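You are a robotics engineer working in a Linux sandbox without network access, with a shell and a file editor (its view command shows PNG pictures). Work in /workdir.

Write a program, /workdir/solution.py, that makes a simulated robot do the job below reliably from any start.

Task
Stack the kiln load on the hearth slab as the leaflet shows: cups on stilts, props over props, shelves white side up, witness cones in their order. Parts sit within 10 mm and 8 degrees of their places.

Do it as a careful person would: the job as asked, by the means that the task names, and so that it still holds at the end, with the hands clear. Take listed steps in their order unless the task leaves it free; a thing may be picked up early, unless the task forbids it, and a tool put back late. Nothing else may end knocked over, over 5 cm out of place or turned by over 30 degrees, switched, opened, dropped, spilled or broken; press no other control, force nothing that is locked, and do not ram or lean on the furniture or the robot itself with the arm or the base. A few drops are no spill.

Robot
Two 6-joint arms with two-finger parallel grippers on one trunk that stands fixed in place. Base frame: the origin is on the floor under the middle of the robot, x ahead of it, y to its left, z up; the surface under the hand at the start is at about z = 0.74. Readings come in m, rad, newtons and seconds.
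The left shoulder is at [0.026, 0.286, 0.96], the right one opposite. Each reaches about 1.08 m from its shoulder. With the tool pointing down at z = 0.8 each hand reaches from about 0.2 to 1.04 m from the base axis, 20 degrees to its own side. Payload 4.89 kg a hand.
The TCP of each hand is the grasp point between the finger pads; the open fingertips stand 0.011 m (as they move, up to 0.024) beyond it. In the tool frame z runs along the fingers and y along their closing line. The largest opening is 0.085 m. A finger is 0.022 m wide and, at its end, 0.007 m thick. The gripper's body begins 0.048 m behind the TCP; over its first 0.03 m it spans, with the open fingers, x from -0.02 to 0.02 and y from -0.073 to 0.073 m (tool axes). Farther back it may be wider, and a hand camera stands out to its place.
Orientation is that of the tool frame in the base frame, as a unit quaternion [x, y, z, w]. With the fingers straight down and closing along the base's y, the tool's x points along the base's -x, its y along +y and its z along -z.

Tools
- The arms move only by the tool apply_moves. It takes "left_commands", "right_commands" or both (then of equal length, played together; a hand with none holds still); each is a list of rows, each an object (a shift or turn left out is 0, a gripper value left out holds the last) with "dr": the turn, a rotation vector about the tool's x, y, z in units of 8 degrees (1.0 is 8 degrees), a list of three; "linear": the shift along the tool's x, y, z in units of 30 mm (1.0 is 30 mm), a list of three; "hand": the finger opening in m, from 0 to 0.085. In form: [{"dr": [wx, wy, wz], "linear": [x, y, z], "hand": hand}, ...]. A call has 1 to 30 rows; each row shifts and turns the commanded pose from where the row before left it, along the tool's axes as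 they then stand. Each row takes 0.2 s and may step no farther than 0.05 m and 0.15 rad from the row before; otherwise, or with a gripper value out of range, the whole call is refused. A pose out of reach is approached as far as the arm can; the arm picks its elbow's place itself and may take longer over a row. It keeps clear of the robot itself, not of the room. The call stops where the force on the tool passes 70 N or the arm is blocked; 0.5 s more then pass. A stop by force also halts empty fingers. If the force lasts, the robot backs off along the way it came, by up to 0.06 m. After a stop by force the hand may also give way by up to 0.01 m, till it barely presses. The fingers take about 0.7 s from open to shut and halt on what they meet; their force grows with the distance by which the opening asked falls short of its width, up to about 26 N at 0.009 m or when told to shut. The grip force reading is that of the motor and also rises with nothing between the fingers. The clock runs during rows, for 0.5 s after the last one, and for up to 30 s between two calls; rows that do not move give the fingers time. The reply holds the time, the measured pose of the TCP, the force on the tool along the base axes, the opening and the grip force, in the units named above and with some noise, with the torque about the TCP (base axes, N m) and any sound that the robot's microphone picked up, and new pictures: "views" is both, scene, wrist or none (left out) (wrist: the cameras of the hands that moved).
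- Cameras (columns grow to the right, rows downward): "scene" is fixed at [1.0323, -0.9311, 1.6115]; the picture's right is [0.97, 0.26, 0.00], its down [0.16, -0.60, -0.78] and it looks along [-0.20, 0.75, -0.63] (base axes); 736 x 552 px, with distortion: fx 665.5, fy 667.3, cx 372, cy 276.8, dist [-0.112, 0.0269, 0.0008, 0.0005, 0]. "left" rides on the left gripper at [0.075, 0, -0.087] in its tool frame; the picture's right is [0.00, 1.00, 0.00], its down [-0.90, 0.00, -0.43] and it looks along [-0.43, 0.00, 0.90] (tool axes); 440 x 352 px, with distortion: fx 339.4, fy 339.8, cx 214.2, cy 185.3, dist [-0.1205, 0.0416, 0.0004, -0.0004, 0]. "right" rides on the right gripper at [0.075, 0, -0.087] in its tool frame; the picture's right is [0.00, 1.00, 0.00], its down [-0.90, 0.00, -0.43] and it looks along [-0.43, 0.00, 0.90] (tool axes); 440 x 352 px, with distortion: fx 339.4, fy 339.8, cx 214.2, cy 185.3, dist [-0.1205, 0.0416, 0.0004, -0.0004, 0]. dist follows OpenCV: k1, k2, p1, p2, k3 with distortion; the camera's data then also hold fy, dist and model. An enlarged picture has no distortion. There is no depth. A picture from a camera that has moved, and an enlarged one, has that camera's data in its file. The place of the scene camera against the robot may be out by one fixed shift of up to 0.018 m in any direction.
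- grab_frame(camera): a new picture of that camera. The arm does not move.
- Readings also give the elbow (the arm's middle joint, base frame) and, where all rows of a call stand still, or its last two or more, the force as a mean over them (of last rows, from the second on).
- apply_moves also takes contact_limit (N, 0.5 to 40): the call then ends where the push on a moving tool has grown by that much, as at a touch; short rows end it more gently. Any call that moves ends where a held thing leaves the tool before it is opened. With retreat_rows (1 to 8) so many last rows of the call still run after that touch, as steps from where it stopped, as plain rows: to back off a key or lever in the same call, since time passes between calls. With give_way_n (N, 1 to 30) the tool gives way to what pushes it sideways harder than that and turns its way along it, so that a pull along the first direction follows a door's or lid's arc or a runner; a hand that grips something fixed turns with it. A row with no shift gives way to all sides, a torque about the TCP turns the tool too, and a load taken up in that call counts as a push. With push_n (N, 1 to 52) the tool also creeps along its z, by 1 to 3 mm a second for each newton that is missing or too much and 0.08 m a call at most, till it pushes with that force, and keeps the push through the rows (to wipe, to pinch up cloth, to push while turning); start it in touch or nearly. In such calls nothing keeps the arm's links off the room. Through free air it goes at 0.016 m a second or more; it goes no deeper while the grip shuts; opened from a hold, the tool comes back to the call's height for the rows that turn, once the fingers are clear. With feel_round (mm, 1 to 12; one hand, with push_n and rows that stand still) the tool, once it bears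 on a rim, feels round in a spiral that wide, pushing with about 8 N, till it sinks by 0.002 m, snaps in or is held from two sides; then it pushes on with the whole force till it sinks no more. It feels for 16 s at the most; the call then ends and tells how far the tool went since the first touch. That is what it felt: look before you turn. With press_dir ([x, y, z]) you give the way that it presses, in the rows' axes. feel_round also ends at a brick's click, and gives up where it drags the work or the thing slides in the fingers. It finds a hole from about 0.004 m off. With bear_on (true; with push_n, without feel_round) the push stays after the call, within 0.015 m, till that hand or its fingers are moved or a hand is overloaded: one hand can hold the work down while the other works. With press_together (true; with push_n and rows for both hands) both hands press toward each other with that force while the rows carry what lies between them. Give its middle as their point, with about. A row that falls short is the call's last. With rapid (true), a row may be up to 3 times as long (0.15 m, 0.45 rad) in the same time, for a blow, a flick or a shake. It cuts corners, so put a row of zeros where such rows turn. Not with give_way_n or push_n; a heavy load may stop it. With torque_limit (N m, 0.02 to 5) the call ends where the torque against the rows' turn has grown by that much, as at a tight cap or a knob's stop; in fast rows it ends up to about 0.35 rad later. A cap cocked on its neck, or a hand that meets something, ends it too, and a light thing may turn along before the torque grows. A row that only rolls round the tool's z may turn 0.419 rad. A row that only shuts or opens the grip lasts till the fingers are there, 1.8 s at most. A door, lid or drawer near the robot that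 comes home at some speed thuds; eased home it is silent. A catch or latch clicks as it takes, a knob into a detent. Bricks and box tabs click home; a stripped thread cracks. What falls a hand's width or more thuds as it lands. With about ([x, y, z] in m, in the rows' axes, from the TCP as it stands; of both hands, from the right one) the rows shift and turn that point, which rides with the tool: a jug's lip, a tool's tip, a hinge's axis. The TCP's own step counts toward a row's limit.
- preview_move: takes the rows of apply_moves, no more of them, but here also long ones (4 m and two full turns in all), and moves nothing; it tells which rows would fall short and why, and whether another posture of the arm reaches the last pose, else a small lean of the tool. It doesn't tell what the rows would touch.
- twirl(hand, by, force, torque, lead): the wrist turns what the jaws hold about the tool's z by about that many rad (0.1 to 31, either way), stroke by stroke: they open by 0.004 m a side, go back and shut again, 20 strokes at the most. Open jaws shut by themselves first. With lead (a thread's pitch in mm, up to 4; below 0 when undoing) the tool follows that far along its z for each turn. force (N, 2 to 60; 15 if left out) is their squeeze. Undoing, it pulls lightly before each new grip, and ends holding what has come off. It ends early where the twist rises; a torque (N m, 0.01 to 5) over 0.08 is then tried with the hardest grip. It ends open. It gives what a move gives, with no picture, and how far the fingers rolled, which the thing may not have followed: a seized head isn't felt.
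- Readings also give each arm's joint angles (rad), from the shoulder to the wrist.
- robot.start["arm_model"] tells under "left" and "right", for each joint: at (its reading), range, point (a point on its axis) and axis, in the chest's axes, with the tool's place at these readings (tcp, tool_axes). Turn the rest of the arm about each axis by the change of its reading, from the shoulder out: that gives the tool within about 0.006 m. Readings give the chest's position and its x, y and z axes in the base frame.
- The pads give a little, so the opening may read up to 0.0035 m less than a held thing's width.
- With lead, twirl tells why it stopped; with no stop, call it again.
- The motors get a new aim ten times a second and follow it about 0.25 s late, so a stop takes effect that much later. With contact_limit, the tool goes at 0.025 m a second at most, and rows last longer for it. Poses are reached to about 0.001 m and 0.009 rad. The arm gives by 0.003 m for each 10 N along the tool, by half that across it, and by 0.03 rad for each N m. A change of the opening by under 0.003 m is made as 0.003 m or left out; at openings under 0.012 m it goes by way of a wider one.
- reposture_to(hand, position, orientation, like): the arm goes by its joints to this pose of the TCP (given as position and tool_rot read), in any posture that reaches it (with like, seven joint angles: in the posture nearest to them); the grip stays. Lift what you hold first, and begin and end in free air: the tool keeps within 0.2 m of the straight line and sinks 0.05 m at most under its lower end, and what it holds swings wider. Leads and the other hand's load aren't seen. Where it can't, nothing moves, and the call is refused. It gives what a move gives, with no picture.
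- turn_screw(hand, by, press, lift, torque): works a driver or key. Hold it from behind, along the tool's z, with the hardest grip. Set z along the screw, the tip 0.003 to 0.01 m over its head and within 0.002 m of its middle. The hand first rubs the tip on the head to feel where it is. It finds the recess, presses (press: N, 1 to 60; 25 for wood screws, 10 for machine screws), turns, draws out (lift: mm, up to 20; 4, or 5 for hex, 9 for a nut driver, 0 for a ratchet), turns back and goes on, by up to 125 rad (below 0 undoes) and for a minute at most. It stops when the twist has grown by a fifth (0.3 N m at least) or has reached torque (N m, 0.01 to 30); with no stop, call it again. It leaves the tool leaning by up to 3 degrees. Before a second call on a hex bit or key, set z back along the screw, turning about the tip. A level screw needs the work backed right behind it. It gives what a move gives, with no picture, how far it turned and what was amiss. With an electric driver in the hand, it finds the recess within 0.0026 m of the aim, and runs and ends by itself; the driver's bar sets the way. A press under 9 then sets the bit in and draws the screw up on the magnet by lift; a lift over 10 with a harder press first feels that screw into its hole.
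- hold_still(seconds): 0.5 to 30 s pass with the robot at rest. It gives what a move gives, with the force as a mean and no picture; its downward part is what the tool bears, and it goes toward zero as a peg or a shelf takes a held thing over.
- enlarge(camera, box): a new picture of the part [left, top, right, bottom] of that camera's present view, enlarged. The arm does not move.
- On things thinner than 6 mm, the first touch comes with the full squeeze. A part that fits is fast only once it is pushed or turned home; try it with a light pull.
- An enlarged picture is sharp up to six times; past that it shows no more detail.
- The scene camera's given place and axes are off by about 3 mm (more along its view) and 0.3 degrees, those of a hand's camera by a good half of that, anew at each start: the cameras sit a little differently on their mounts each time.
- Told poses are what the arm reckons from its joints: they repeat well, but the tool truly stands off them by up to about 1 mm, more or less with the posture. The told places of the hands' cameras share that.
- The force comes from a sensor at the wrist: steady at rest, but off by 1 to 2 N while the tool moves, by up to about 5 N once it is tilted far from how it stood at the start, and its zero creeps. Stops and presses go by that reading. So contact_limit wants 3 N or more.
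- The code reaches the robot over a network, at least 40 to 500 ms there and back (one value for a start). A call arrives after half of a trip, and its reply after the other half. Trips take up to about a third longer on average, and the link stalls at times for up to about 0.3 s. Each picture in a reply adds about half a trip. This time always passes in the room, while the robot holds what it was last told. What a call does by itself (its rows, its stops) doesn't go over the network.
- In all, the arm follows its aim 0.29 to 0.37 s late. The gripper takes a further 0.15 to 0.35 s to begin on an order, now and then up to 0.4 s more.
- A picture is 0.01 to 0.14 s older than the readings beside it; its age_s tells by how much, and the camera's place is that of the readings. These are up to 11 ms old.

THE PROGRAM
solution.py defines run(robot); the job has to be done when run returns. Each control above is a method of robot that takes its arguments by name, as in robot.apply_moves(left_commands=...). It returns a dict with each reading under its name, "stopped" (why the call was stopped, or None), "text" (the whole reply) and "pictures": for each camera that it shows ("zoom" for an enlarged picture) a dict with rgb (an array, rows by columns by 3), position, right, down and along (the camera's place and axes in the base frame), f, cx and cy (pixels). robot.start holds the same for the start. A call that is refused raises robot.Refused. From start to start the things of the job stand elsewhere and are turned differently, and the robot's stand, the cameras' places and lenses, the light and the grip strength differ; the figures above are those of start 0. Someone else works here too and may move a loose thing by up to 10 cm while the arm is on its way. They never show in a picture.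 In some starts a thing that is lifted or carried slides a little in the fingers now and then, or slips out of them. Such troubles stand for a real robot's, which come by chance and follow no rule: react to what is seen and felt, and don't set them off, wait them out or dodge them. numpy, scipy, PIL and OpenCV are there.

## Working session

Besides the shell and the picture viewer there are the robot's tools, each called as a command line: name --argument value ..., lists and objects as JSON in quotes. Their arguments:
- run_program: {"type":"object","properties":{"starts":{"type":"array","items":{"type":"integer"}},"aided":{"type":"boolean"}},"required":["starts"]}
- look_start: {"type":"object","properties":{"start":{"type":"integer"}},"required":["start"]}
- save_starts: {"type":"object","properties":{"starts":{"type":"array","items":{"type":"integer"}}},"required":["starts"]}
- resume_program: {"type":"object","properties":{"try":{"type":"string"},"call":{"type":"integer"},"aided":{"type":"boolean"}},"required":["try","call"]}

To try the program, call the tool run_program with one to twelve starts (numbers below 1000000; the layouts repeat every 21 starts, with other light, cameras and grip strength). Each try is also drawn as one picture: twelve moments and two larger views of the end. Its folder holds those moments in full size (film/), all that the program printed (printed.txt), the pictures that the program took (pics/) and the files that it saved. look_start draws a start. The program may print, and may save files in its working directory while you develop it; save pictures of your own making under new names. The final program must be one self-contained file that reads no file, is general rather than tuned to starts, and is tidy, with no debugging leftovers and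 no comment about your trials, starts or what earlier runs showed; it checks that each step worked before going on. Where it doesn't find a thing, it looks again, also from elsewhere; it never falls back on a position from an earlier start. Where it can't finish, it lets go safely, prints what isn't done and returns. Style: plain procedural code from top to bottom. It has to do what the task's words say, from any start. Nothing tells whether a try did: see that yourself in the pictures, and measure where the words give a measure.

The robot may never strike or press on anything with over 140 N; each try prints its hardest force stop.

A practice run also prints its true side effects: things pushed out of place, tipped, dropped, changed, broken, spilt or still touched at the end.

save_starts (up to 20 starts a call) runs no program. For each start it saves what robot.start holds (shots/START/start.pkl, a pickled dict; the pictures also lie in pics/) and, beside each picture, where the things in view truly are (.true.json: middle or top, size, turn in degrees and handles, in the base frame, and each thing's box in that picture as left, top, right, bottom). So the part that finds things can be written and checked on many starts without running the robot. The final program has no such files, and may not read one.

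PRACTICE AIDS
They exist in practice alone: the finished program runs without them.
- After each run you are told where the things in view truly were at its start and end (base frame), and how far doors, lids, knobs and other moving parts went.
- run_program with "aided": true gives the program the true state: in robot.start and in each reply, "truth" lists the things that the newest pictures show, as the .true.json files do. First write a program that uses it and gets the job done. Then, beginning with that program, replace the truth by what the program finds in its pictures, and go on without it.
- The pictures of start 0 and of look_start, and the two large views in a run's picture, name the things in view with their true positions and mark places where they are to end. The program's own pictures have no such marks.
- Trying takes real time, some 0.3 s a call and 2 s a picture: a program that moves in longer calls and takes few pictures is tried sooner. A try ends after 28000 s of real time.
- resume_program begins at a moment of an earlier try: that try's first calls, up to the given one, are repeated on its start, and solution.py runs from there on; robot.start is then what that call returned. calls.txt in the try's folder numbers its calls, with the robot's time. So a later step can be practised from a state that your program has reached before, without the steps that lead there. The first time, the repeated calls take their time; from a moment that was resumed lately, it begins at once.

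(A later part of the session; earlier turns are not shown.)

```bash
cd /workdir && cat src/c_world.py src/d_find.py
```

```text
# ---------------------------------------------------------------- the room and the things in it

BENCH = about(2, -np.pi / 4)
LEAFLET_LEAN = about(0, np.radians(62))
ON_EDGE = about(1, np.pi / 2)
# The shape and the colour of each thing.
KINDS = {
    'leaflet': ('leaflet', 'print'), 'slab': ('slab', 'cream'), 'rack': ('rack', 'tan'),
    'first shelf': ('shelf', None), 'second shelf': ('shelf', None),
    'first stilt': ('stilt', 'white'), 'second stilt': ('stilt', 'white'),
    'blue cup': ('cup', 'blue'), 'green cup': ('cup', 'green'),
    'holder': ('holder', 'terracotta'), 'dish': ('dish', 'terracotta'),
    'first tall prop': ('tall prop', 'tan'), 'second tall prop': ('tall prop', 'tan'),
    'third tall prop': ('tall prop', 'tan'),
    'first short prop': ('short prop', 'black'), 'second short prop': ('short prop', 'black'),
    'third short prop': ('short prop', 'black'),
    'yellow cone': ('cone', 'yellow'), 'pink cone': ('cone', 'pink'), 'purple cone': ('cone', 'purple'),
}


def kind(name):
    return KINDS[name][0]


def form_of(name):
    return SHAPES[kind(name)]


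def on_table(points):
    """Which points lie over the part of the table that this job takes up."""
    local = points[..., :2] @ BENCH[:2, :2]
    return (np.abs(local - [0.6, 0.53]) < [0.48, 0.41]).all(-1)


def room():
    """The table, the wall, the shelving beside the left arm, and the robot's own trunk."""
    return [solid(BENCH @ [0.9, 0.53, TABLE - 0.1], BENCH, [0.78, 0.41, 0.1], margin=0.02),
            solid(BENCH @ [0.5, 1.06, 1.2], BENCH, [1.5, 0.1, 1.2]),
            solid(BENCH @ [state['table end'] - 0.6517, 0.801, 1.0], BENCH, [0.5, 0.2, 1.0], margin=0.012),
            solid([-0.09, 0, 1.1], np.eye(3), [0.035, 0.035, 0.45], True),
            solid([-0.05, 0, 1.65], np.eye(3), [0.12, 0.13, 0.15]),
            solid([0.0, 0, 0.7], np.eye(3), [0.17, 0.53, 0.1])]


def body_of(name, p, R):
    form = form_of(name)
    half = np.abs(form['corners']).max(0) * [1, 1, 0.5]
    if form['folds'] in (0, 3):
        half[:2] = form['radius']
    if kind(name) == 'stilt':
        half[2] += 0.002
    return dict(solid(p + R[:, 2] * half[2], R, half, form['folds'] in (0, 3), 0.02), name=name)


def thing_bodies(but=(), places=None):
    places = state['places'] if places is None else places
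    return [body_of(name, *place) for name, place in places.items() if name not in but]


def obstacles(hand):
    return room() + other_arm(hand) + state['clutter'] + state['unknown'] + thing_bodies()


# ---------------------------------------------------------------- finding the things

RESTING = np.array([0.01, 0.01, 0.0, 0.0, 0.0, 0.3])
ANYHOW = np.array([0.01, 0.01, 0.01, 0.3, 0.3, 0.3])
SHELF_AT_REST = np.array([0.004, 0.004, 0.002, 0.02, 0.02, 0.04])
IN_RACK = np.array([0.005, 0.02, 0.001, 0.002, 0.02, 0.03])
# How much its colour has to stand out, and how much a partly hidden thing is doubted.
NEW, FALLEN, KNOWN = (0.7, 0.3), (0.5, 0.1), (0.25, 0.001)
SHELVES = ('first shelf', 'second shelf')
HOLLOWS = {'holder': ('cone',), 'rack': ('shelf',), 'cup': ('cone',), 'dish': ('cone', 'short prop')}


def upright(R):
    return R[2, 2] > 0.99


def turned_over(name, p, R, axis=0, angle=np.pi):
    """A thing's pose, turned about one of its own axes through its middle."""
    half, turned = form_of(name)['height'] / 2, R @ about(axis, angle)
    return p + half * (R - turned)[:, 2], turned


def turned_by_pins(p, R, pictures):
    """A stilt's axes, turned so that its pins lie on the dark spots."""
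    turns = R @ about(2, np.radians(np.arange(-60, 60, 2)))
    near = np.concatenate([PINS + offset for offset in ring(0.0008, 0, 4)])
    light = sum(sampled(picture['tones'], project(picture, carried(p, turns, near)))[..., 0].mean(1) * picture['f']
                for picture in pictures)
    return turns[light.argmin()]


def settled(name, p, R, pictures, bodies, play, every_turn=False, wariness=NEW):
    """The fit of a resting thing near that pose: its place, its axes, how sure it is and how much of it shows."""
    form, colour = form_of(name), KINDS[name][1]
    turns = {'slab': (0, 90, 180, 270), 'holder': (0, 180), 'cone': (0, 20, 40, 60, -40, -20)}.get(kind(name), (0,))
    slack = RESTING * [1, 1, 1, 1, 1, form['folds'] > 0 and kind(name) != 'stilt' or not upright(R)]
    fits = [fit(form, colour, p, R @ about(2, np.radians(turn)), pictures, slack, bodies, play)
            for turn in (turns if every_turn else turns[:1])]
    p, R, quality, visible = max(fits, key=lambda found: found[2])
    if kind(name) == 'stilt':
        R = turned_by_pins(p, R, pictures)
    if colour:
        contrast, doubt = wariness
        quality *= np.clip(support(form, colour, p[None], R[None], pictures, bodies, doubt=doubt)[0] / contrast, 0, 1)
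    return p, R, quality, visible


def sightings(name, pictures, bodies, play=0.004, **how):
    """Places where a thing like this one shows, the surest first."""
    found = []
    for p, R in search(form_of(name), KINDS[name][1], pictures, bodies, **how):
        p, R, quality, _ = settled(name, p, R, pictures, bodies, play, every_turn=True)
        found.append((quality, p, R))
    return sorted(found, key=lambda sighting: -sighting[0])


def white_side_out(p, R, pictures, bodies):
    """A shelf's pose, turned over if need be so that its z leaves the white face."""
    patch = np.array([[x, y, 0] for x in (-0.06, -0.03, 0, 0.03, 0.06) for y in (-0.06, -0.03, 0, 0.03, 0.06)])
    over = turned_over(SHELVES[0], p, R)
    vote = 0.0
    for picture in pictures:
        for sign, (origin, axes) in ((1, (p, R)), (-1, over)):
            points = carried(origin, axes, patch)
            pixels = project(picture, points)
            facing = np.maximum(unit(points - picture['eye']) @ axes[:, 2] - 0.08, 0)
            shown = sampled(picture['free'], pixels) * ~hidden(picture['eye'], points, bodies)
            vote += sign * np.sum(facing * shown * np.sign(sampled(shades(picture, 'white')[1], pixels) - 0.33))
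    return (p, R) if vote >= 0 else over


def fit_shelves(places, pictures, play):
    """Fits the shelves that stand in the rack, and puts the rack under them. Gives the worse fit's quality."""
    R, qualities = places['rack'][1], []
    for name in SHELVES:
        *places[name], quality, _ = fit(SHAPES['shelf'], None, *places[name], pictures, IN_RACK,
                                        thing_bodies([name], places), play, R)
        qualities.append(quality)
    middle = np.mean([body_of(name, *places[name])['centre'] for name in SHELVES], axis=0)
    places['rack'] = (np.r_[middle[:2], TABLE], R)
    return min(qualities)


def find_shelves(pictures):
    places = state['places']
    for p, R in search(SHAPES['rack'], 'tan', pictures, thing_bodies(), most=3):
        if R[:, 0] @ (places['slab'][0] - p) > 0:
            R = R @ about(2, np.pi)
        trial = dict(places, rack=(p, R))
        trial.update({name: (p + R @ (slot - [0.0045, 0, 0]), R @ ON_EDGE) for name, slot in zip(SHELVES, RACK_SLOTS)})
        fit_shelves(trial, pictures, 0.014)
        if fit_shelves(trial, pictures, 0.005) > 0.5:
            places['rack'] = trial['rack']
            for name in SHELVES:
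                places[name] = white_side_out(*trial[name], pictures, thing_bodies([name], trial))
            return


def find_fixtures(pictures):
    """Looks in the pictures for the slab, the leaflet and the rack with the shelves, as far as they are not known."""
    places = state['places']
    large = {'slab': {'most': 2, 'play': 0.006},
             'leaflet': {'most': 2, 'play': 0.015, 'lean': LEAFLET_LEAN, 'turns': (-1.4, -0.2)}}
    for _ in range(3):
        for name in [name for name in large if name not in places]:
            for score, p, R in sightings(name, pictures, thing_bodies(), **large[name])[:1]:
                if score > 0.4:
                    places[name] = settled(name, p, R, pictures, thing_bodies(), 0.005)[:2]
        if 'rack' not in places and 'slab' in places:
            find_shelves(pictures)


def refit_fixtures(pictures):
    places = state['places']
    places['leaflet'] = settled('leaflet', *places['leaflet'], pictures, thing_bodies(['leaflet']), 0.005)[:2]
    fit_shelves(places, pictures, 0.005)


def levels_near(z):
    """The heights at which things stand on the table or in the load, the nearest first."""
    return sorted({TABLE} | {TABLE + place[2] for place in LOAD.values()}, key=lambda level: abs(level - z))


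def at_rest(name, p, R):
    """A measured pose, made level and put on the table or the load where it nearly is so."""
    form = form_of(name)
    if 'prop' in name and R[2, 2] < 0:
        p, R = turned_over(name, p, R)
    if abs(R[2, 2]) > 0.99:
        level = about(2, heading(R[:, 0])) @ about(0, np.pi * (R[2, 2] < 0))
        p, R = p + form['height'] / 2 * (R - level)[:, 2], level
    lowest = carried(p, R, form['corners'])[:, 2].min()
    rise = levels_near(lowest)[0] - lowest
    return p + (abs(rise) < 0.004 or lowest < TABLE) * rise * UP, R


def fallen_sightings(name, pictures, bodies, most):
    """Places where a thing like this one shows, on any level and lying anyhow. Upright ones count for more."""
    form, colour = form_of(name), KINDS[name][1]
    turns = {'cone': [(axis, angle) for axis in (0, 2) for angle in (0, 0.35, 0.7, 1.05, -0.35, -0.7, np.pi)],
             'holder': [(0, k * np.pi / 2) for k in range(4)]}
    turns = turns.get(kind(name), [(0, k * np.pi / 2) for k in range(4)] + [(1, np.pi / 2), (1, -np.pi / 2)])
    found = []
    for guess in search_anyhow(form, colour, pictures, bodies, most):
        fits = [fit(form, colour, *turned_over(name, *guess, *turn), pictures, ANYHOW, bodies, 0.004) for turn in turns]
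        p, R = at_rest(name, *max(fits, key=lambda option: option[2])[:2])
        foot = body_of(name, p, R)['centre'] - form['height'] / 2 * UP
        standing = [(np.r_[foot[:2], level], about(2, heading(R[:, 0]))) for level in levels_near(foot[2])[:2]]
        for p, R in [(p, R)] + standing:
            p, R, quality, _ = settled(name, p, R, pictures, bodies, 0.003, upright(R), FALLEN)
            found.append((quality - 0.08 - 0.05 * (not upright(R)), p, R))
    return found


def has_room(name, p, R):
    """Whether a thing could be at that pose without being inside another. Some things have hollows for others."""
    middle = body_of(name, p, R)['centre']
    points = np.r_[middle + 0.6 * (carried(p, R, form_of(name)['rough']) - middle), [middle]]
    return all(distance(body, points).min() > 0 for body in thing_bodies([name])
               if kind(name) not in HOLLOWS.get(kind(body['name']), ()))


def find_parts(pictures, fallen=False, sure=0.5):
    """Looks in the pictures for each small part whose place is not known: upright on the table, or fallen anyhow."""
    lost, found = [name for name in unseen() if name in LOAD and name not in SHELVES], []
    for look, name in {KINDS[name]: name for name in lost}.items():
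        most = 3 + 2 * list(KINDS.values()).count(look)
        found += [(score, p, R, look) for score, p, R in sightings(name, pictures, thing_bodies(), most=most)]
        if fallen:
            found += [(score, p, R, look) for score, p, R in fallen_sightings(name, pictures, thing_bodies(), most)]
    for name in set(lost) & set(state['lost']):
        p, R, score, visible = settled(name, *at_rest(name, *state['lost'][name]), pictures, thing_bodies(), 0.003, wariness=KNOWN)
        found += [(score - 0.1, p, R, KINDS[name])] * int(visible > 0.5)
    for score, p, R, look in sorted(found, key=lambda sighting: -sighting[0]):
        name = next((name for name in lost if KINDS[name] == look and name in unseen()), None)
        if name and score > sure and has_room(name, p, R):
            state['places'][name] = (p, R)
            if state['lost']: print('   found', name, '%.2f' % score, 1000 * body_of(name, p, R)['centre'], 'tilt %.0f' % np.degrees(np.arccos(0.99999 * R[2, 2])))  #D


def find_shelf(name, pictures):
    """Looks for a shelf in the rack, on the load, and under the place where it was last."""
    p, R = state['lost'][name]
    guesses = [(p - drop * UP, R) for drop in np.arange(0, 0.1, 0.02)] + [goal_of(name, state['places'])]
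    guesses += [joined(*state['places']['rack'], slot - [0.0045, 0, 0], ON_EDGE) for slot in RACK_SLOTS]
    fits = []
    for p, R in guesses:
        for play in (0.012, 0.004):
            p, R, quality, visible = fit(form_of(name), None, p, R, pictures, ANYHOW, thing_bodies(['rack']), play)
        fits.append((quality * (visible > 0.3) * has_room(name, p, R), p, R))
    quality, p, R = max(fits, key=lambda option: option[0])
    print('   shelf %.2f' % quality, 1000 * p)  #D
    if quality > 0.5:
        state['places'][name] = white_side_out(p, R, pictures, thing_bodies())


def measured(name, pictures, play=0.004):
    """The fit of a thing near its known place: its place, its axes, how sure it is and how much of it shows."""
    place, bodies = state['places'][name], thing_bodies([name])
    if name in SHELVES:
        return fit(form_of(name), None, *place, pictures, SHELF_AT_REST, bodies, play)
    return settled(name, *place, pictures, bodies, play, wariness=KNOWN)


def forget(name):
    state['lost'][name] = state['places'].pop(name)


def note_place(name, p, R):
    """Notes where a thing stands, and that what is seated in it has gone along."""
    places = state['places']
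    for part in seated_in(name, places):
        places[part] = joined(p, R, *joined(*inverted(*places[name]), *places[part]))
    places[name] = (p, R)


def check_places(pictures):
    """Forgets each known thing that should show well in the pictures and does not, and notes those that have shifted."""
    for name in [name for name in ['slab', *LOAD] if name in state['places']]:
        p, R, quality, visible = measured(name, pictures)
        if visible > 0.4 and (quality < 0.55 or np.linalg.norm(p - state['places'][name][0]) > 0.003): print('   check', name, '%.2f %.2f' % (quality, visible), 1000 * (p - state['places'][name][0]))  #D
        if visible > 0.7 and quality < 0.35:
            forget(name)
        elif visible > 0.7 and quality > 0.6 and np.linalg.norm(p - state['places'][name][0]) > 0.005:
            note_place(name, p, R)


def map_table(pictures):
    """Finds the table's left end, and puts low boxes round whatever else lies on it."""
    step = 0.003
    grid = np.stack(np.meshgrid(np.arange(0.06, 1.07, step), np.arange(0.13, 0.9, step), [TABLE]), -1)[:, :, 0]
    points, bodies = grid @ BENCH.T, thing_bodies()
    views, bare = np.zeros(grid.shape[:2]), np.zeros(grid.shape[:2])
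    for picture in pictures:
        pixels = project(picture, points)
        shown = (sampled(picture['free'], pixels) > 0) & ~hidden(picture['eye'], points + 0.004 * UP, bodies)
        views += shown
        bare += shown * sampled(colour_map(picture, 'grey'), pixels)
    share = bare.sum(0) / (views.sum(0) + 1e-9)
    k = np.argmax(share > 0.5)
    state['table end'] = grid[0, k, 0] - step * (share[k] - 0.5) / (share[k] - share[k - 1])
    taken = (views > 0) & (bare < 0.25 * views) & (grid[..., 0] > state['table end'] + 0.006)
    for body in bodies:
        taken &= distance(body, points) > 0.008
    taken = cv2.morphologyEx(taken.astype(np.uint8), cv2.MORPH_OPEN, np.ones((3, 3), np.uint8))
    state['clutter'] = []
    for outline in cv2.findContours(taken, cv2.RETR_EXTERNAL, cv2.CHAIN_APPROX_SIMPLE)[0]:
        middle, size, angle = cv2.minAreaRect(outline)
        if size[0] * size[1] * step ** 2 > 0.00015:
            centre = BENCH @ np.r_[grid[0, 0, :2] + step * np.array(middle), TABLE + 0.009]
            half = np.r_[step * (np.array(size) + 1) / 2, 0.009]
            state['clutter'].append(solid(centre, BENCH @ about(2, np.radians(angle)), half, margin=0.02))


def calibrate(hand, pictures):
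    """Finds how a hand's camera sits on its mount, from pictures of the slab that it took from all sides."""
    p, R = state['places']['slab']
    stiffness = 1 / np.array([0.01, 0.01, 0.05] + [0.002] * 3 + [0.003] * 3) ** 2
    for blur in 0.006 * NARROWING:
        H, g = np.diag(stiffness), -stiffness * np.r_[0, 0, 0, state['mount'][hand]]
        p[2] = TABLE
        for picture in pictures:
            points, push, found, weight = edge_errors(SHAPES['slab'], 'cream', p, R, picture,
                                                      thing_bodies(['slab']), blur)[:4]
            tool = picture['tool'][1]
            J = np.c_[push[:, :2], np.cross(points - p, push)[:, 2],
                      -push @ tool, -np.cross(points - picture['eye'], push) @ tool]
            H, g = H + J.T @ (J * weight[:, None]), g + J.T @ (found * weight)
        step = np.linalg.solve(H, g)
        p, R = p + np.r_[step[:2], 0], about(2, step[2]) @ R
        state['mount'][hand] += step[3:]
        for picture in pictures:
            remount(picture)
    return p, R
```

```bash
cd /workdir && cat src/e_plan.py
```

```text
# ---------------------------------------------------------------- planning

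# The leaflet's steps in their order: each part's place on the slab (the slab's frame, from its underside).
LOAD = {
    'first stilt': (*STILT_SPOTS[0], 0.03), 'second stilt': (*STILT_SPOTS[1], 0.03),
    'blue cup': (*STILT_SPOTS[0], 0.043), 'green cup': (*STILT_SPOTS[1], 0.043),
    'first tall prop': (*PROP_SPOTS[0], 0.03), 'second tall prop': (*PROP_SPOTS[1], 0.03),
    'third tall prop': (*PROP_SPOTS[2], 0.03),
    'first shelf': (0, 0, 0.095), 'holder': (0, -0.0115, 0.104),
    'yellow cone': (-0.027, -0.0115, 0.107), 'pink cone': (0, -0.0115, 0.107), 'purple cone': (0.027, -0.0115, 0.107),
    'first short prop': (*PROP_SPOTS[0], 0.104), 'second short prop': (*PROP_SPOTS[1], 0.104),
    'third short prop': (*PROP_SPOTS[2], 0.104),
    'second shelf': (0, 0, 0.154), 'dish': (0, -0.01, 0.163),
}
# Parts that go by where another part truly stands.
SEATS = {'blue cup': 'first stilt', 'green cup': 'second stilt',
         'yellow cone': 'holder', 'pink cone': 'holder', 'purple cone': 'holder'}
# How each kind is held: its width, the heights of the fingers' lowest corner and of their contact,
# how far the grip is told to shut past the width, and the degrees between the turns that suit it.
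GRIPS = {
    'stilt': (0.034, 0.0025, 0.006, 0.009, 10), 'cup': (0.0494, 0.014, 0.031, 0.006, 10),
    'tall prop': (0.026, 0.028, 0.046, 0.01, 10), 'short prop': (0.026, 0.015, 0.033, 0.01, 10),
    'holder': (0.027, 0.003, 0.007, 0.01, 180), 'cone': (0.0145, 0.005, 0.008, 0.0105, 10),
    'dish': (0.0584, 0.005, 0.019, 0.007, 10), 'shelf': (0.009, 0, 0, 0.009, 90),
}
HIGHER = {'tall prop': [0.017], 'short prop': [0.012], 'cup': [0.012], 'cone': [0.007]}
LEEWAY = {'stilt': 0.004, 'cup': 0.004, 'cone': 0.004, 'holder': 0.006}
SPARE = 0.014
AWKWARD = 4.0
TUCKED = np.array([0.3, -0.9, 2.0, 1.1, 1.57, 0.3])


def goal_of(name, places):
    seat = SEATS.get(name)
    if seat and in_place(seat, places):
        return joined(*places[seat], np.subtract(LOAD[name], LOAD[seat]), np.eye(3))
    return joined(*places['slab'], LOAD[name], np.eye(3))


def in_place(name, places):
    if name not in places or 'slab' not in places:
        return False
    p, R = joined(*inverted(*goal_of(name, places)), *places[name])
    folds = form_of(name)['folds']
    twist = abs(wrap(heading(R[:, 0]), 2 * np.pi / folds)) if folds else 0.0
    off = np.linalg.norm(p) + (name == 'holder') * 0.015 * twist
    return off < LEEWAY.get(kind(name), 0.006) and R[2, 2] > 0.997 and twist < np.radians(6)


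def seated_in(name, places):
    return [part for part, seat in SEATS.items() if seat == name and part in places and np.linalg.norm(
        joined(*places[seat], np.subtract(LOAD[part], LOAD[seat]), np.eye(3))[0] - places[part][0]) < 0.006]


def to_do():
    return [name for name in LOAD if not in_place(name, state['places'])]


def open_width(name):
    return GRIPS[kind(name)][0] + SPARE


def joined(p, R, q, S):
    """The pose (q, S), given in the frame (p, R), in the base frame."""
    return p + np.einsum('...ij,...j->...i', R, q), R @ S


def inverted(p, R):
    return -R.T @ p, R.T


def lies_flat(name, place):
    return kind(name) == 'cone' and abs(place[1][2, 2]) < 0.3


def grasps(name, place, goal):
    """Tool poses in a thing's frame and what they cost, by kind of grasp and by turn round the thing.

    A cone turns in the fingers unless it is held square; one that lies flat can only be nipped by its lower edges.
    A thing in an awkward spot may have to be taken higher up.
    """
    width, low, contact, _, step = GRIPS[kind(name)]
    turns = about(2, np.radians(np.arange(0, 360, step)))
    found = []
    if kind(name) == 'shelf':
        for aside, skew, depth, side in product(np.arange(-4, 5) * 0.012, np.radians(np.arange(-60, 61, 10)),
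                                                (0.012, 0.005, -0.002), (-1, 1)):
            R = pointing(np.pi / 2 + skew, np.pi / 2) @ about(2, side * np.pi / 2)
            found.append(([aside, -0.08, width / 2] + min(depth, 0.04 - 0.02 * np.tan(abs(skew))) * R[:, 2], R,
                          (aside / 0.03) ** 2 + skew ** 2 + 50 * (0.012 - depth)))
    elif lies_flat(name, place):
        for tilt in np.radians([35, -35, 45, -45, 55, -55, -65]):
            R, depth = pointing(0.0, tilt), 0.0038 - 0.011 * np.cos(tilt)
            tip = [np.sign(tilt) * depth, 0, 0.003 + 0.011 * np.sin(abs(tilt))]
            found.append((tip - fingertip(width) * R[:, 2], R, 0.0))
    else:
        awkward = place[0][2] > TABLE + 0.002 or not upright(place[1]) or goal[0][2] <= TABLE
        rises = [0.0] + (HIGHER.get(kind(name), []) if awkward else [])
        for rise, tilt in product(rises, np.radians([0, 12, -12, 24, -24, 35, -35, 45, -45, 55, -55, -65, -75, -82])):
            R, height = pointing(0.0, tilt), low + rise + 0.011 * np.sin(abs(tilt))
            past = np.clip((contact - height) * np.tan(abs(tilt)), min(0.008, 0.013 * abs(tilt)), 0.014)
            for depth, risk in [(past, 0.0), (0.003, 1.0)][:1 + (abs(tilt) > 0.7)]:
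                found.append(([np.sign(tilt) * depth, 0, height] - fingertip(width) * R[:, 2], R,
                              0.8 * tilt ** 2 + risk + 100 * rise))
    p, R, cost = (np.array(column) for column in zip(*found))
    p, R = joined(0, turns, p[:, None], R[:, None])
    cost = cost[:, None] + np.zeros(len(turns))
    if kind(name) == 'cone':
        reach = turns[..., 1] @ ring(CONE_FOOT, 0, 3).T
        p += (reach.max(1) + reach.min(1))[:, None] / 2 * turns[..., 1]
        skew = np.ptp(reach, axis=1) - 1.5 * CONE_FOOT
        cost += np.where(is_socket(name, goal) & (skew > 0.0001), np.inf, 300 * skew)
    if lies_flat(name, place):
        cost[:, np.abs((place[1] @ turns)[:, 2, 1]) > 0.09] = np.inf
    return p, R, cost


def held_balls(name, p, R):
    """Small balls all through a thing that has this pose in the tool frame."""
    body = body_of(name, np.zeros(3), np.eye(3))
    points = np.array(list(product(*(np.linspace(-h, h, int(h / 0.01) + 2) for h in body['half']))))
    if body['round']:
        points[:, :2] /= np.maximum(1, np.hypot(*points[:, :2].T) / body['half'][0])[:, None]
    return np.c_[carried(p, R, points + body['centre']), np.full(len(points), 0.001)]


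def strain(q):
    """What it costs to pass through joint angles near those at which the arm moves badly."""
    near = np.stack([0.6 - q[..., 2], 0.55 - np.abs(q[..., 4]), np.abs(q[..., 5]) - 2.6, np.abs(q[..., 4]) - 2.5])
    return 6 * (np.maximum(near, 0) ** 2).max(-1).sum(0)


def surroundings(hand, name, places):
    """The bodies round a thing that a hand is to move, and which of them are small parts not yet in their places."""
    along = seated_in(name, places) if name == 'holder' and name in places else []
    bodies = room() + other_arm(hand, TUCKED) + state['clutter'] + thing_bodies([name] + along, places)
    loose = [part for part in LOAD if part not in SHELVES and not in_place(part, places)]
    return bodies, np.array([body.get('name') in loose for body in bodies])


def is_socket(name, goal):
    return kind(name) == 'cone' and goal[0][2] > TABLE + 0.05


def stances(hand, name, place, grasp, bodies, loose, clearance, in_socket=False):
    """For grasps of a thing at a place: the tool's poses, whether its wrist is flipped, what it costs to come along
    the fingers and to leave upward, and which of the bodies are in the way. Only loose things may be."""
    flipped = kind(name) == 'shelf' and place[1][2, 2] > 0.7
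    p, R = joined(*place, *grasp)
    lift = (0.008 if lies_flat(name, place) else 0.004) * UP
    shifts = [lift, lift - 0.03 * R[..., 2], -0.07 * R[..., 2], 0.025 * UP, 0.05 * UP]
    q, ok = inverse(hand, np.stack([p + in_socket * 0.006 * UP + shift for shift in shifts], -2),
                    R[..., None, :, :], flipped)
    ok = ok.all(-1)
    least = np.zeros(ok.shape + (len(bodies),))
    if ok.any():
        least[ok] = gaps(*arm_balls(hand, q[ok], gripper_balls(open_width(name))), bodies, 0.02).min(-2)
    cost = strain(q) + 2 * ((1 - np.maximum(least, clearance) / 0.02) ** 2).sum(-1)
    cost += in_socket * 6 * (0.15 - R[..., 2, 0]) ** 2
    for at, axes in state['shunned'][hand]:
        cost += 4 * (np.linalg.norm(p - at, axis=-1) < 0.13) * (np.linalg.norm(R - axes, axis=(-1, -2)) < 0.5)
    if kind(name) == 'shelf':
        cost += (np.sum(np.cross(p + 0.008 * R[..., 2] - place[0], UP) * R[..., 1], -1) / 0.02) ** 2
    blocked = least < clearance
    cost = np.where(ok & ~(blocked & ~loose).any(-1), cost + 3 * blocked.sum(-1), np.inf)
    return p, R, flipped, cost, blocked


def best_plan(name, goal, places, hand_there=None):
    """The cheapest way to take a thing from its place to the goal, by either hand or by one that is already there.

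    A plan names the loose things that would have to be moved out of its way.
    """
    at, axes = places[name]
    p, R, cost = grasps(name, places[name], goal)
    ends = [(at, axes)] + ([turned_over(name, at, axes)] if 'prop' in name and not upright(axes) else [])
    turns = p.shape[1]
    period = max(1, turns // (form_of(name)['folds'] or turns))
    alike = (np.arange(turns)[:, None] - np.arange(turns)) % period == 0
    best, clearance = {'cost': np.inf, 'blockers': []}, 0.003 if hand_there else 0.005
    for hand, place in product([hand_there] if hand_there else HANDS, ends):
        extra = 0.8 * (hand == 'left')
        if best['cost'] < extra:
            continue
        bodies, loose = surroundings(hand, name, places)
        loose &= not hand_there
        tool, axes, flipped, taking, hits = stances(hand, name, place, (p, R), bodies, loose, clearance)
        leaving, more_hits = stances(hand, name, goal, (p, R), bodies, loose, clearance, is_socket(name, goal))[3:]
        if hand_there:
            taking += 0.5 * np.linalg.norm(axes - pose(hand)[1], axis=(-1, -2))
        total = np.where(alike, extra + (cost + taking)[:, :, None] + leaving[:, None], np.inf)
        k, i, j = np.unravel_index(total.argmin(), total.shape)
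        if total[k, i, j] < best['cost']:
            filled = held_balls(name, *goal)
            in_the_way = hits[k, i] | more_hits[k, j] | loose & (gaps(filled[:, :3], filled[:, 3], bodies) < 0.002)
            best = {'cost': total[k, i, j], 'name': name, 'goal': goal, 'hand': hand, 'grasp': (p[k, i], R[k, i]),
                    'stance': (tool[k, i], axes[k, i], flipped), 'back': -axes[k, i, :, 2], 'width': open_width(name),
                    'blockers': [bodies[n]['name'] for n in np.flatnonzero(in_the_way)]}
    return best


def cramped_plan(name, earlier=None):
    """A plan to draw a round thing out of a cramped corner, found by trial or by improving on an earlier one.

    The trials vary the fingers' heading and tilt, how high and how far in their tips are, and the heading and tilt
    of the way in. The thing may stand off the middle till the fingers shut.
    """
    (width, lowest), place = GRIPS[kind(name)][:2], state['places'][name]
    low = np.array([0.0, -1.4, lowest + 0.011, 0.002, -0.55, -0.4])
    high = np.array([1.6, 1.4, max(form_of(name)['height'] - 0.013, low[2]), 0.012, 0.55, 0.0])
    best = {'cost': np.inf, 'blockers': []}
    for hand, flipped, aside in [earlier['how']] if earlier else product(HANDS, (False, True), (0.0, 0.009)):
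        bodies, loose = surroundings(hand, name, state['places'])
        spread = width + 0.01 + 2 * aside
        x = earlier['trial'][None] if earlier else chance.uniform(low, high, (2500, len(low)))
        for scatter in (0.1, 0.1, 0.07, 0.05, 0.03, 0.02, 0.02, 0.01, 0.005, 0.0)[5 * bool(earlier):]:
            R = pointing(x[:, 0] + np.pi * (x[:, 1] < 0), x[:, 1])
            ahead, left = np.moveaxis(about(2, x[:, 0]), -1, 0)[:2]
            p = place[0] + x[:, 2:3] * UP + x[:, 3:4] * ahead - fingertip(width) * R[..., 2]
            back = -pointing(x[:, 0] + x[:, 4], np.abs(x[:, 1]) + x[:, 5])[..., 2]
            way = [d * back for d in (0, 0.01, 0.02, 0.04, 0.07, 0.11)] + [d * back + 0.006 * UP for d in (0, 0.055)]
            q, ok = inverse(hand, np.stack(way, 1) + (p + aside * left)[:, None], R[:, None], flipped)
            ok = ok.all(1)
            if not ok.any():
                break
            least = np.zeros((len(x), len(bodies) + 1))
            least[ok] = gaps(*arm_balls(hand, q[ok], gripper_balls(spread)), bodies + [body_of(name, *place)], 0.02).min(1)
            nearness = np.where(least > 0, np.exp(-np.abs(least) / 0.005), 1 - least / 0.005)
            firm = np.where(loose, np.minimum(nearness[:, :-1], 0.3), nearness[:, :-1])
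            cost = np.where(ok, strain(q) + 4 * firm[:, 1:].sum(1) + nearness[:, 0] + nearness[:, -1] ** 2
                            + 60 * (0.012 - x[:, 3] + aside) + 0.7 * flipped, np.inf)
            order = np.argsort(cost)[:10]
            k = order[0]
            if cost[k] < best['cost'] and least[k, :-1][~loose].min() > -0.001:
                best = {'cost': cost[k], 'name': name, 'goal': None, 'hand': hand, 'back': back[k], 'width': spread,
                        'grasp': joined(*inverted(*place), p[k], R[k]),
                        'stance': (p[k] + aside * left[k], R[k], flipped), 'how': (hand, flipped, aside), 'trial': x[k],
                        'blockers': [bodies[n]['name'] for n in np.flatnonzero(loose & (least[k, :-1] < 0.006))]}
                best['gaps'] = {str((bodies + [{'name': 'self'}])[n].get('name', n)): round(float(1000 * least[k, n]), 1) for n in np.flatnonzero(least[k] < 0.015)}  #D
            x = np.repeat(x[order], 16, 0)
            x = np.clip(x + chance.normal(0, scatter, x.shape) * (high - low) * (np.arange(len(x)) > 0)[:, None], low, high)
    return best


def free_spots(away_from):
    """Spots on the table with room round them, clear of the shelves' way to the slab and of that point."""
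    spots = np.array(list(product(np.arange(0.26, 0.9, 0.02), np.arange(0.18, 0.56, 0.02), [TABLE]))) @ BENCH.T
    room_round = np.min([distance(body, spots + 0.008 * UP) for body in state['clutter'] + thing_bodies()], 0)
    far = np.linalg.norm((spots - away_from)[:, :2], axis=1)
    cost = (far - 40 * np.minimum(room_round, 0.09)
            + 10 * np.maximum(0.42 - np.linalg.norm(spots - state['places']['slab'][0], axis=1), 0))
    cost[(far < 0.06) | (room_round < 0.05)] = np.inf
    while np.isfinite(cost.min()):
        spot = spots[cost.argmin()]
        cost[np.linalg.norm(spots - spot, axis=1) < 0.07] = np.inf
        yield spot


def plan_aside(name):
    """A plan that takes a thing to a place on the table from which it can go on well, with the cost of both."""
    places, best = state['places'], {'cost': np.inf, 'blockers': []}
    turns = np.radians({0: [0], 3: [0, 40, 80]}.get(form_of(name)['folds'], [0, 90, 180, 270]))
    for rank, spot in enumerate(islice(free_spots(places[name][0]), 10)):
        for place in ((spot, about(2, turn)) for turn in turns):
            plan = best_plan(name, place, places)
            if plan['cost'] < best['cost']:
                later = places_at_turn(name) | {name: place}
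                plan['cost'] += best_plan(name, goal_of(name, later), later)['cost'] + 0.3 * rank
                best = min(best, plan, key=lambda option: option['cost'])
        if best['cost'] < AWKWARD + rank or rank == 2 and best['cost'] == np.inf:
            break
    if best['cost'] > AWKWARD + 1 and form_of(name)['height'] > 0.02 and upright(places[name][1]):
        return min(best, cramped_plan(name), key=lambda option: option['cost'])
    return best


def places_at_turn(name):
    """Where things will be when it is this part's turn."""
    later = dict(state['places'])
    for earlier in list(LOAD)[:list(LOAD).index(name)]:
        if not in_place(earlier, later):
            later[earlier] = goal_of(earlier, later)
    return later


def next_plan(name):
    """The next move toward this step: the part to its place, or first that part or another to a handier one.

    Before a shelf goes on, parts that would be awkward to take beside it are moved too.
    """
    plan = None
    for part in to_do()[::-1] if name == SHELVES[0] else [name]:
        if part == name or part not in SHELVES:
            later = places_at_turn(part)
            plan = best_plan(part, goal_of(part, later), later)
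            aside = plan_aside(part) if part not in SHELVES and plan['cost'] > AWKWARD else plan
            if aside['cost'] + 2 < plan['cost']:
                plan = aside
                break
    for _ in range(3):
        if plan['blockers']:
            plan = plan_aside(plan['blockers'][0])
    if plan['blockers'] or not np.isfinite(plan['cost']):
        forget(name)
        raise RuntimeError('no hand can get at the ' + name)
    return plan
```

```bash
cd /workdir && cat src/f_look.py src/z_dev.py
```

```text
# ---------------------------------------------------------------- getting about

# The arm's joints on either side of the wrist's stretched-out posture, with the fingers level and inward.
CROSSING = {'right': np.array([0.0, 0.45, 1.5, 1.95 - np.pi / 2, 0.3, np.pi / 2]),
            'left': np.array([0.35, 0.45, 1.5, 1.95 - np.pi / 2, 0.3, np.pi / 2])}


def checked(reply):
    if reply['stopped']:
        raise RuntimeError('a move was stopped: %s' % reply['stopped'])
    return reply


def arrived(reply, hand, p, R):
    """Makes sure that a move ended at its aim. An aim that the arm fell short of is shunned from then on."""
    checked(reply)
    for waited in (False, True):
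        if np.linalg.norm(pose(hand)[0] - p) < 0.005 and np.abs(pose(hand)[1] - R).max() < 0.06:
            return
        if not waited:
            checked(send(hand, [{}] * 4))
    state['shunned'][hand].append((p, R))
    raise RuntimeError('the %s arm fell short' % hand)


def hand_balls(hand, width=0.0):
    """Balls that cover a hand, opened at least this wide, and what it holds."""
    balls = gripper_balls(max(width, opening(hand)))
    return np.concatenate([balls, held_balls(*state['held'][hand])]) if hand in state['held'] else balls


def cross(hand):
    """Passes the stretched-out posture of the wrist, which rows cannot."""
    q = CROSSING[hand] * [1, 1, 1, 1, np.sign(joints(hand)[4]), np.sign(joints(hand)[5])]
    travel(hand, q)
    q[4] = -q[4]
    p, R = forward(hand, q)[:2]
    checked(noted(state['robot'].reposture_to(hand=hand, position=list(p), like=list(np.insert(q, 2, 0)),
                                              orientation=list(Rotation.from_matrix(R).as_quat()))))


def travel(hand, q, width=None, **options):
    """Takes an arm to these joint angles by a free way, and sets its opening to the width."""
    if q[4] * joints(hand)[4] < 0:
        cross(hand)
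    way = find_way(hand, joints(hand), q, hand_balls(hand, width or 0.0), obstacles(hand))
    if way is None:
        raise RuntimeError('the %s arm has no free way' % hand)
    reply = follow(hand, way, 0.7 if hand in state['held'] else 1.0, width, **options)
    arrived(reply, hand, *forward(hand, q)[:2])


def shift_to(hand, p, R=None, step=0.01, **options):
    R = pose(hand)[1] if R is None else R
    arrived(straight(hand, p, R, step, **options), hand, p, R)


def backed_off(hand, stance, direction, least, width=0.0):
    """Joint angles at least that far from a stance, and as far as it takes to be well clear of everything."""
    p, R, flipped = stance
    q, ok = inverse(hand, p + np.arange(least, 0.115, 0.01)[:, None] * direction, R, flipped)
    q = q[:max(1, np.argmin(np.r_[ok, False]))]
    return q[np.argmax(np.minimum(arm_gap(hand, q, hand_balls(hand, width), obstacles(hand)), 0.018))]


def back_off(hand, direction, least, **options):
    q = backed_off(hand, (*pose(hand), joints(hand)[4] < 0), direction, least)
    shift_to(hand, forward(hand, q)[0], **options)


def park(hand):
    if np.abs(joints(hand) - TUCKED).max() > 0.05:
        travel(hand, TUCKED)


# ---------------------------------------------------------------- looking

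# What the first pictures look at (bench frame), from how far, how steeply, and toward which heading.
SURVEY = [((0.85, 0.42, 0.74), 0.48, 65, 30), ((0.89, 0.66, 0.83), 0.42, 50, 45), ((0.8, 0.66, 0.83), 0.42, 60, 15),
          ((0.55, 0.78, 0.87), 0.58, 42, 45), ((0.56, 0.66, 0.74), 0.42, 70, 45), ((0.29, 0.69, 0.74), 0.45, 65, 60),
          ((0.3, 0.45, 0.74), 0.48, 70, 45), ((0.55, 0.4, 0.74), 0.48, 70, 45)]
# Where small and large things may stand while their places are not known.
LOW_ZONE = solid(BENCH @ [0.6, 0.53, 0.76], BENCH, [0.48, 0.41, 0.06])
HIGH_ZONES = [solid(BENCH @ [0.62, 0.82, 0.88], BENCH, [0.3, 0.12, 0.16]),
              solid(BENCH @ [0.85, 0.62, 0.82], BENCH, [0.15, 0.2, 0.1])]


def picture_of(hand):
    """The view of a hand's camera, from the last reply if that has one."""
    if hand not in state['reply'].get('pictures', {}):
        state['reply'] = dict(state['reply'], pictures=state['robot'].grab_frame(camera=hand)['pictures'])
    return prepared(state['reply']['pictures'][hand], hand)


def enlarged(hand, points):
    """A new, enlarged picture of the part of a hand's view that shows these points."""
    lens = state['lens'][hand]
    pixels = project(lens, carried(*lens['tool'], carried(*inverted(*pose(hand)), points))) - BORDER
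    half = FRAME / 2 * np.clip(((1.1 * np.ptp(pixels, axis=0) + 24) / FRAME).max(), 0.17, 0.99)
    middle = np.clip((pixels.min(0) + pixels.max(0)) / 2, half, FRAME - half)
    reply = state['robot'].enlarge(camera=hand, box=[int(v) for v in np.r_[middle - half, middle + half]])
    return prepared(reply['pictures']['zoom'], hand)


def viewpoints(hand, target, away, slope, bearing, but=()):
    """Joint angles from which the hand's camera sees the target, about that steeply and toward that heading."""
    yaw, tilt = (a.ravel() for a in np.meshgrid(np.radians(np.arange(0, 360, 15)), np.radians(np.arange(-50, 41, 5))))
    R = pointing(yaw, tilt)
    sight = R @ about(1, 0.08 - CAMERA_LEAN) @ UP
    q, ok = inverse(hand, target - away * sight - R @ CAMERA_PLACE, R)
    ok &= (q[:, 2] > 0.35) & ~hidden(target, target - away * sight, thing_bodies(but))
    wanted = about(2, np.radians(bearing)) @ about(1, np.radians(90 + slope)) @ UP
    cost = 3 * np.linalg.norm(sight - wanted, axis=1) + 0.5 * np.abs(wrap(yaw - np.radians(bearing)))
    bodies = obstacles(hand)
    for k in np.argsort(cost):
        if ok[k] and arm_gap(hand, q[k], gripper_balls(WIDEST), bodies) > 0.03:
            yield q[k]


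def view(hand, target, away, slope, bearing, but=KINDS):
    """Takes the hand's camera to where it sees the target. Gives a list of that one picture, or an empty one."""
    if joints(hand)[4] < 0:
        cross(hand)
    for q in islice(viewpoints(hand, target, away, slope, bearing, but), 6):
        if find_way(hand, joints(hand), q, gripper_balls(WIDEST), obstacles(hand)):
            travel(hand, q, WIDEST, views='wrist')
            return [picture_of(hand)]
    return []


def survey(attempt):
    """Pictures from all over the table, from other places at each attempt."""
    side = (0, 1, -1)[attempt % 3]
    park('left')
    return [picture for target, away, slope, bearing in SURVEY
            for picture in view('right', BENCH @ np.add(target, [0.05 * side, 0.04 * side, 0]), away, slope, bearing + 25 * side)]


def unseen():
    return [name for name in KINDS if name not in state['places'] and name not in held_names()]


def held_names():
    return [name for name, *_ in state['held'].values()]


def get_to_know():
    """Finds the things on the table and how the cameras sit. Till then the arms keep high above it."""
    state['unknown'], pictures, close = [LOW_ZONE] + HIGH_ZONES, [], []
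    for attempt in range(3):
        pictures += survey(attempt)
        find_fixtures(pictures)
        if all(name in state['places'] for name in ('slab', 'leaflet', 'rack')):
            break
    else:
        raise RuntimeError('the slab, the leaflet or the rack was not found')
    state['unknown'] = [LOW_ZONE]
    for hand in HANDS[::-1]:
        park(other(hand))
        middle = state['places']['slab'][0] + 0.03 * UP
        close = [picture for bearing in (20, 110, 200, -70) for picture in view(hand, middle, 0.3, 65, bearing)]
        state['places']['slab'] = calibrate(hand, close)
    for picture in pictures:
        remount(picture)
    refit_fixtures(pictures)
    pictures += close
    for attempt in (1, 2, 3):
        find_parts(pictures)
        if not unseen() or attempt == 3:
            break
        pictures += survey(attempt)
    map_table(pictures)
    state['unknown'] = []


def unsafe_zones():
    """Where a part may stand or lie while its place is not known."""
    slab = state['places'].get('slab') or state['lost']['slab']
    return [LOW_ZONE, solid(slab[0] + 0.1 * UP, slab[1], [0.11, 0.11, 0.11])] if unseen() else []


def take_stock():
    """Checks the things round the last lost part, or else round the load. Then looks for all that are missing,
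    from other sides and at last all over the table."""
    pictures = []
    for attempt in range(4):
        state['unknown'] = unsafe_zones()
        park('left')
        spot = (state['lost'][unseen()[-1]] if unseen() and unseen()[-1] in state['lost'] else state['places']['slab'])[0]
        on_load = 'slab' in state['places'] and np.linalg.norm((spot - state['places']['slab'][0])[:2]) < 0.12
        target = np.r_[spot[:2], TABLE + (0.07 if on_load else 0.01)]
        if attempt < 2:
            new = [picture for bearing in ((45, -25, 115), (170, 80, 10, -80))[attempt]
                   for picture in view('right', target, 0.38 - 0.06 * attempt, 58 + 8 * attempt, bearing)]
        else:
            new = survey(attempt + 1)
        pictures = pictures[:7] + new
        check_places(new)
        find_fixtures(pictures)
        for name in set(SHELVES) & set(unseen()):
            find_shelf(name, pictures)
        find_parts(pictures, True, 0.57 - 0.04 * attempt)
        print('   looked', attempt, unseen())  #D
        if not unseen():
            break
    state['unknown'] = unsafe_zones()


import pickle, time, copy, traceback, zlib, base64
RESUME = None
import sys
DROP, DROP_SHARE, DROPPED, LUCK = (), 0.5, [], np.random.default_rng()
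np.set_printoptions(precision=1, suppress=True, linewidth=200)
LOG = []


class Proxy:
    def __init__(self, robot):
        self.robot, self.start, self.Refused = robot, robot.start, robot.Refused
        if not LOG:
            self.log(robot.start, 'start')

    def log(self, reply, name):
        LOG.append({k: (v if k != 'pictures' else sorted(v)) for k, v in reply.items() if k not in ('arm_model',)})
        LOG[-1]['call'] = name
        LOG[-1]['state'] = copy.deepcopy({k: v for k, v in state.items() if k not in ('robot', 'reply')})
        odd = [l for l in reply.get('text', '').split('\n') if 'leant' in l or 'sound' in l.lower() or 'heard' in l.lower()]
        if odd or reply.get('stopped') and 'as much as was asked' not in reply['stopped']:
            print('   !! call', len(LOG) - 1, reply.get('stopped'), odd)

    def __getattr__(self, name):
        def call(**k):
            hand = next((h for h in state.get('held', {}) if h + '_commands' in k), None)
            drop = False
            if DROP and hand and 'contact_limit' not in k and sys._getframe(2).f_code.co_name == 'follow':
                part, rows = state['held'][hand][0], k[hand + '_commands']
                if any(w in part for w in DROP) and part not in DROPPED and len(rows) > 6:
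                    DROPPED.append(part)
                    if LUCK.random() < DROP_SHARE:
                        drop, n = True, LUCK.integers(0, len(rows) - 1)
                        rows = rows[:n + 3]
                        rows[n] = dict(rows[n], hand=min(0.085, opening(hand) + 0.012))
                        k[hand + '_commands'] = rows
            reply = getattr(self.robot, name)(**k)
            if drop:
                reply = dict(reply, stopped='TEST DROP ' + part)
            self.log(reply, name)
            return reply
        return call


_run, _print = run, print


DBG = []


def print(*a):
    DBG.append(' '.join(['[%d]' % (len(LOG) - 1)] + [str(x) for x in a]))


def run(robot):
    try:
        if robot.start['t'] > 1 and RESUME:
            state.update(pickle.loads(zlib.decompress(base64.b64decode(RESUME))), robot=Proxy(robot))
            noted(robot.start)
            stack()
            finish()
        else:
            _run(Proxy(robot))
    except Exception:
        print('CRASH', traceback.format_exc())
    finally:
        try:
            Proxy(robot).grab_frame(camera='scene')
        except Exception:
            pass
        pickle.dump(LOG, open('log.pkl', 'wb'))
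        print('cpu', round(time.process_time(), 1))
        open('dbg.txt', 'w').write('\n'.join(DBG) + '\n')
        _print('\n'.join([l[:110] for l in DBG if ('Trouble' in l or 'CRASH' in l) and 'TEST' not in l][:4] + [DBG[-2][-200:]]))
```

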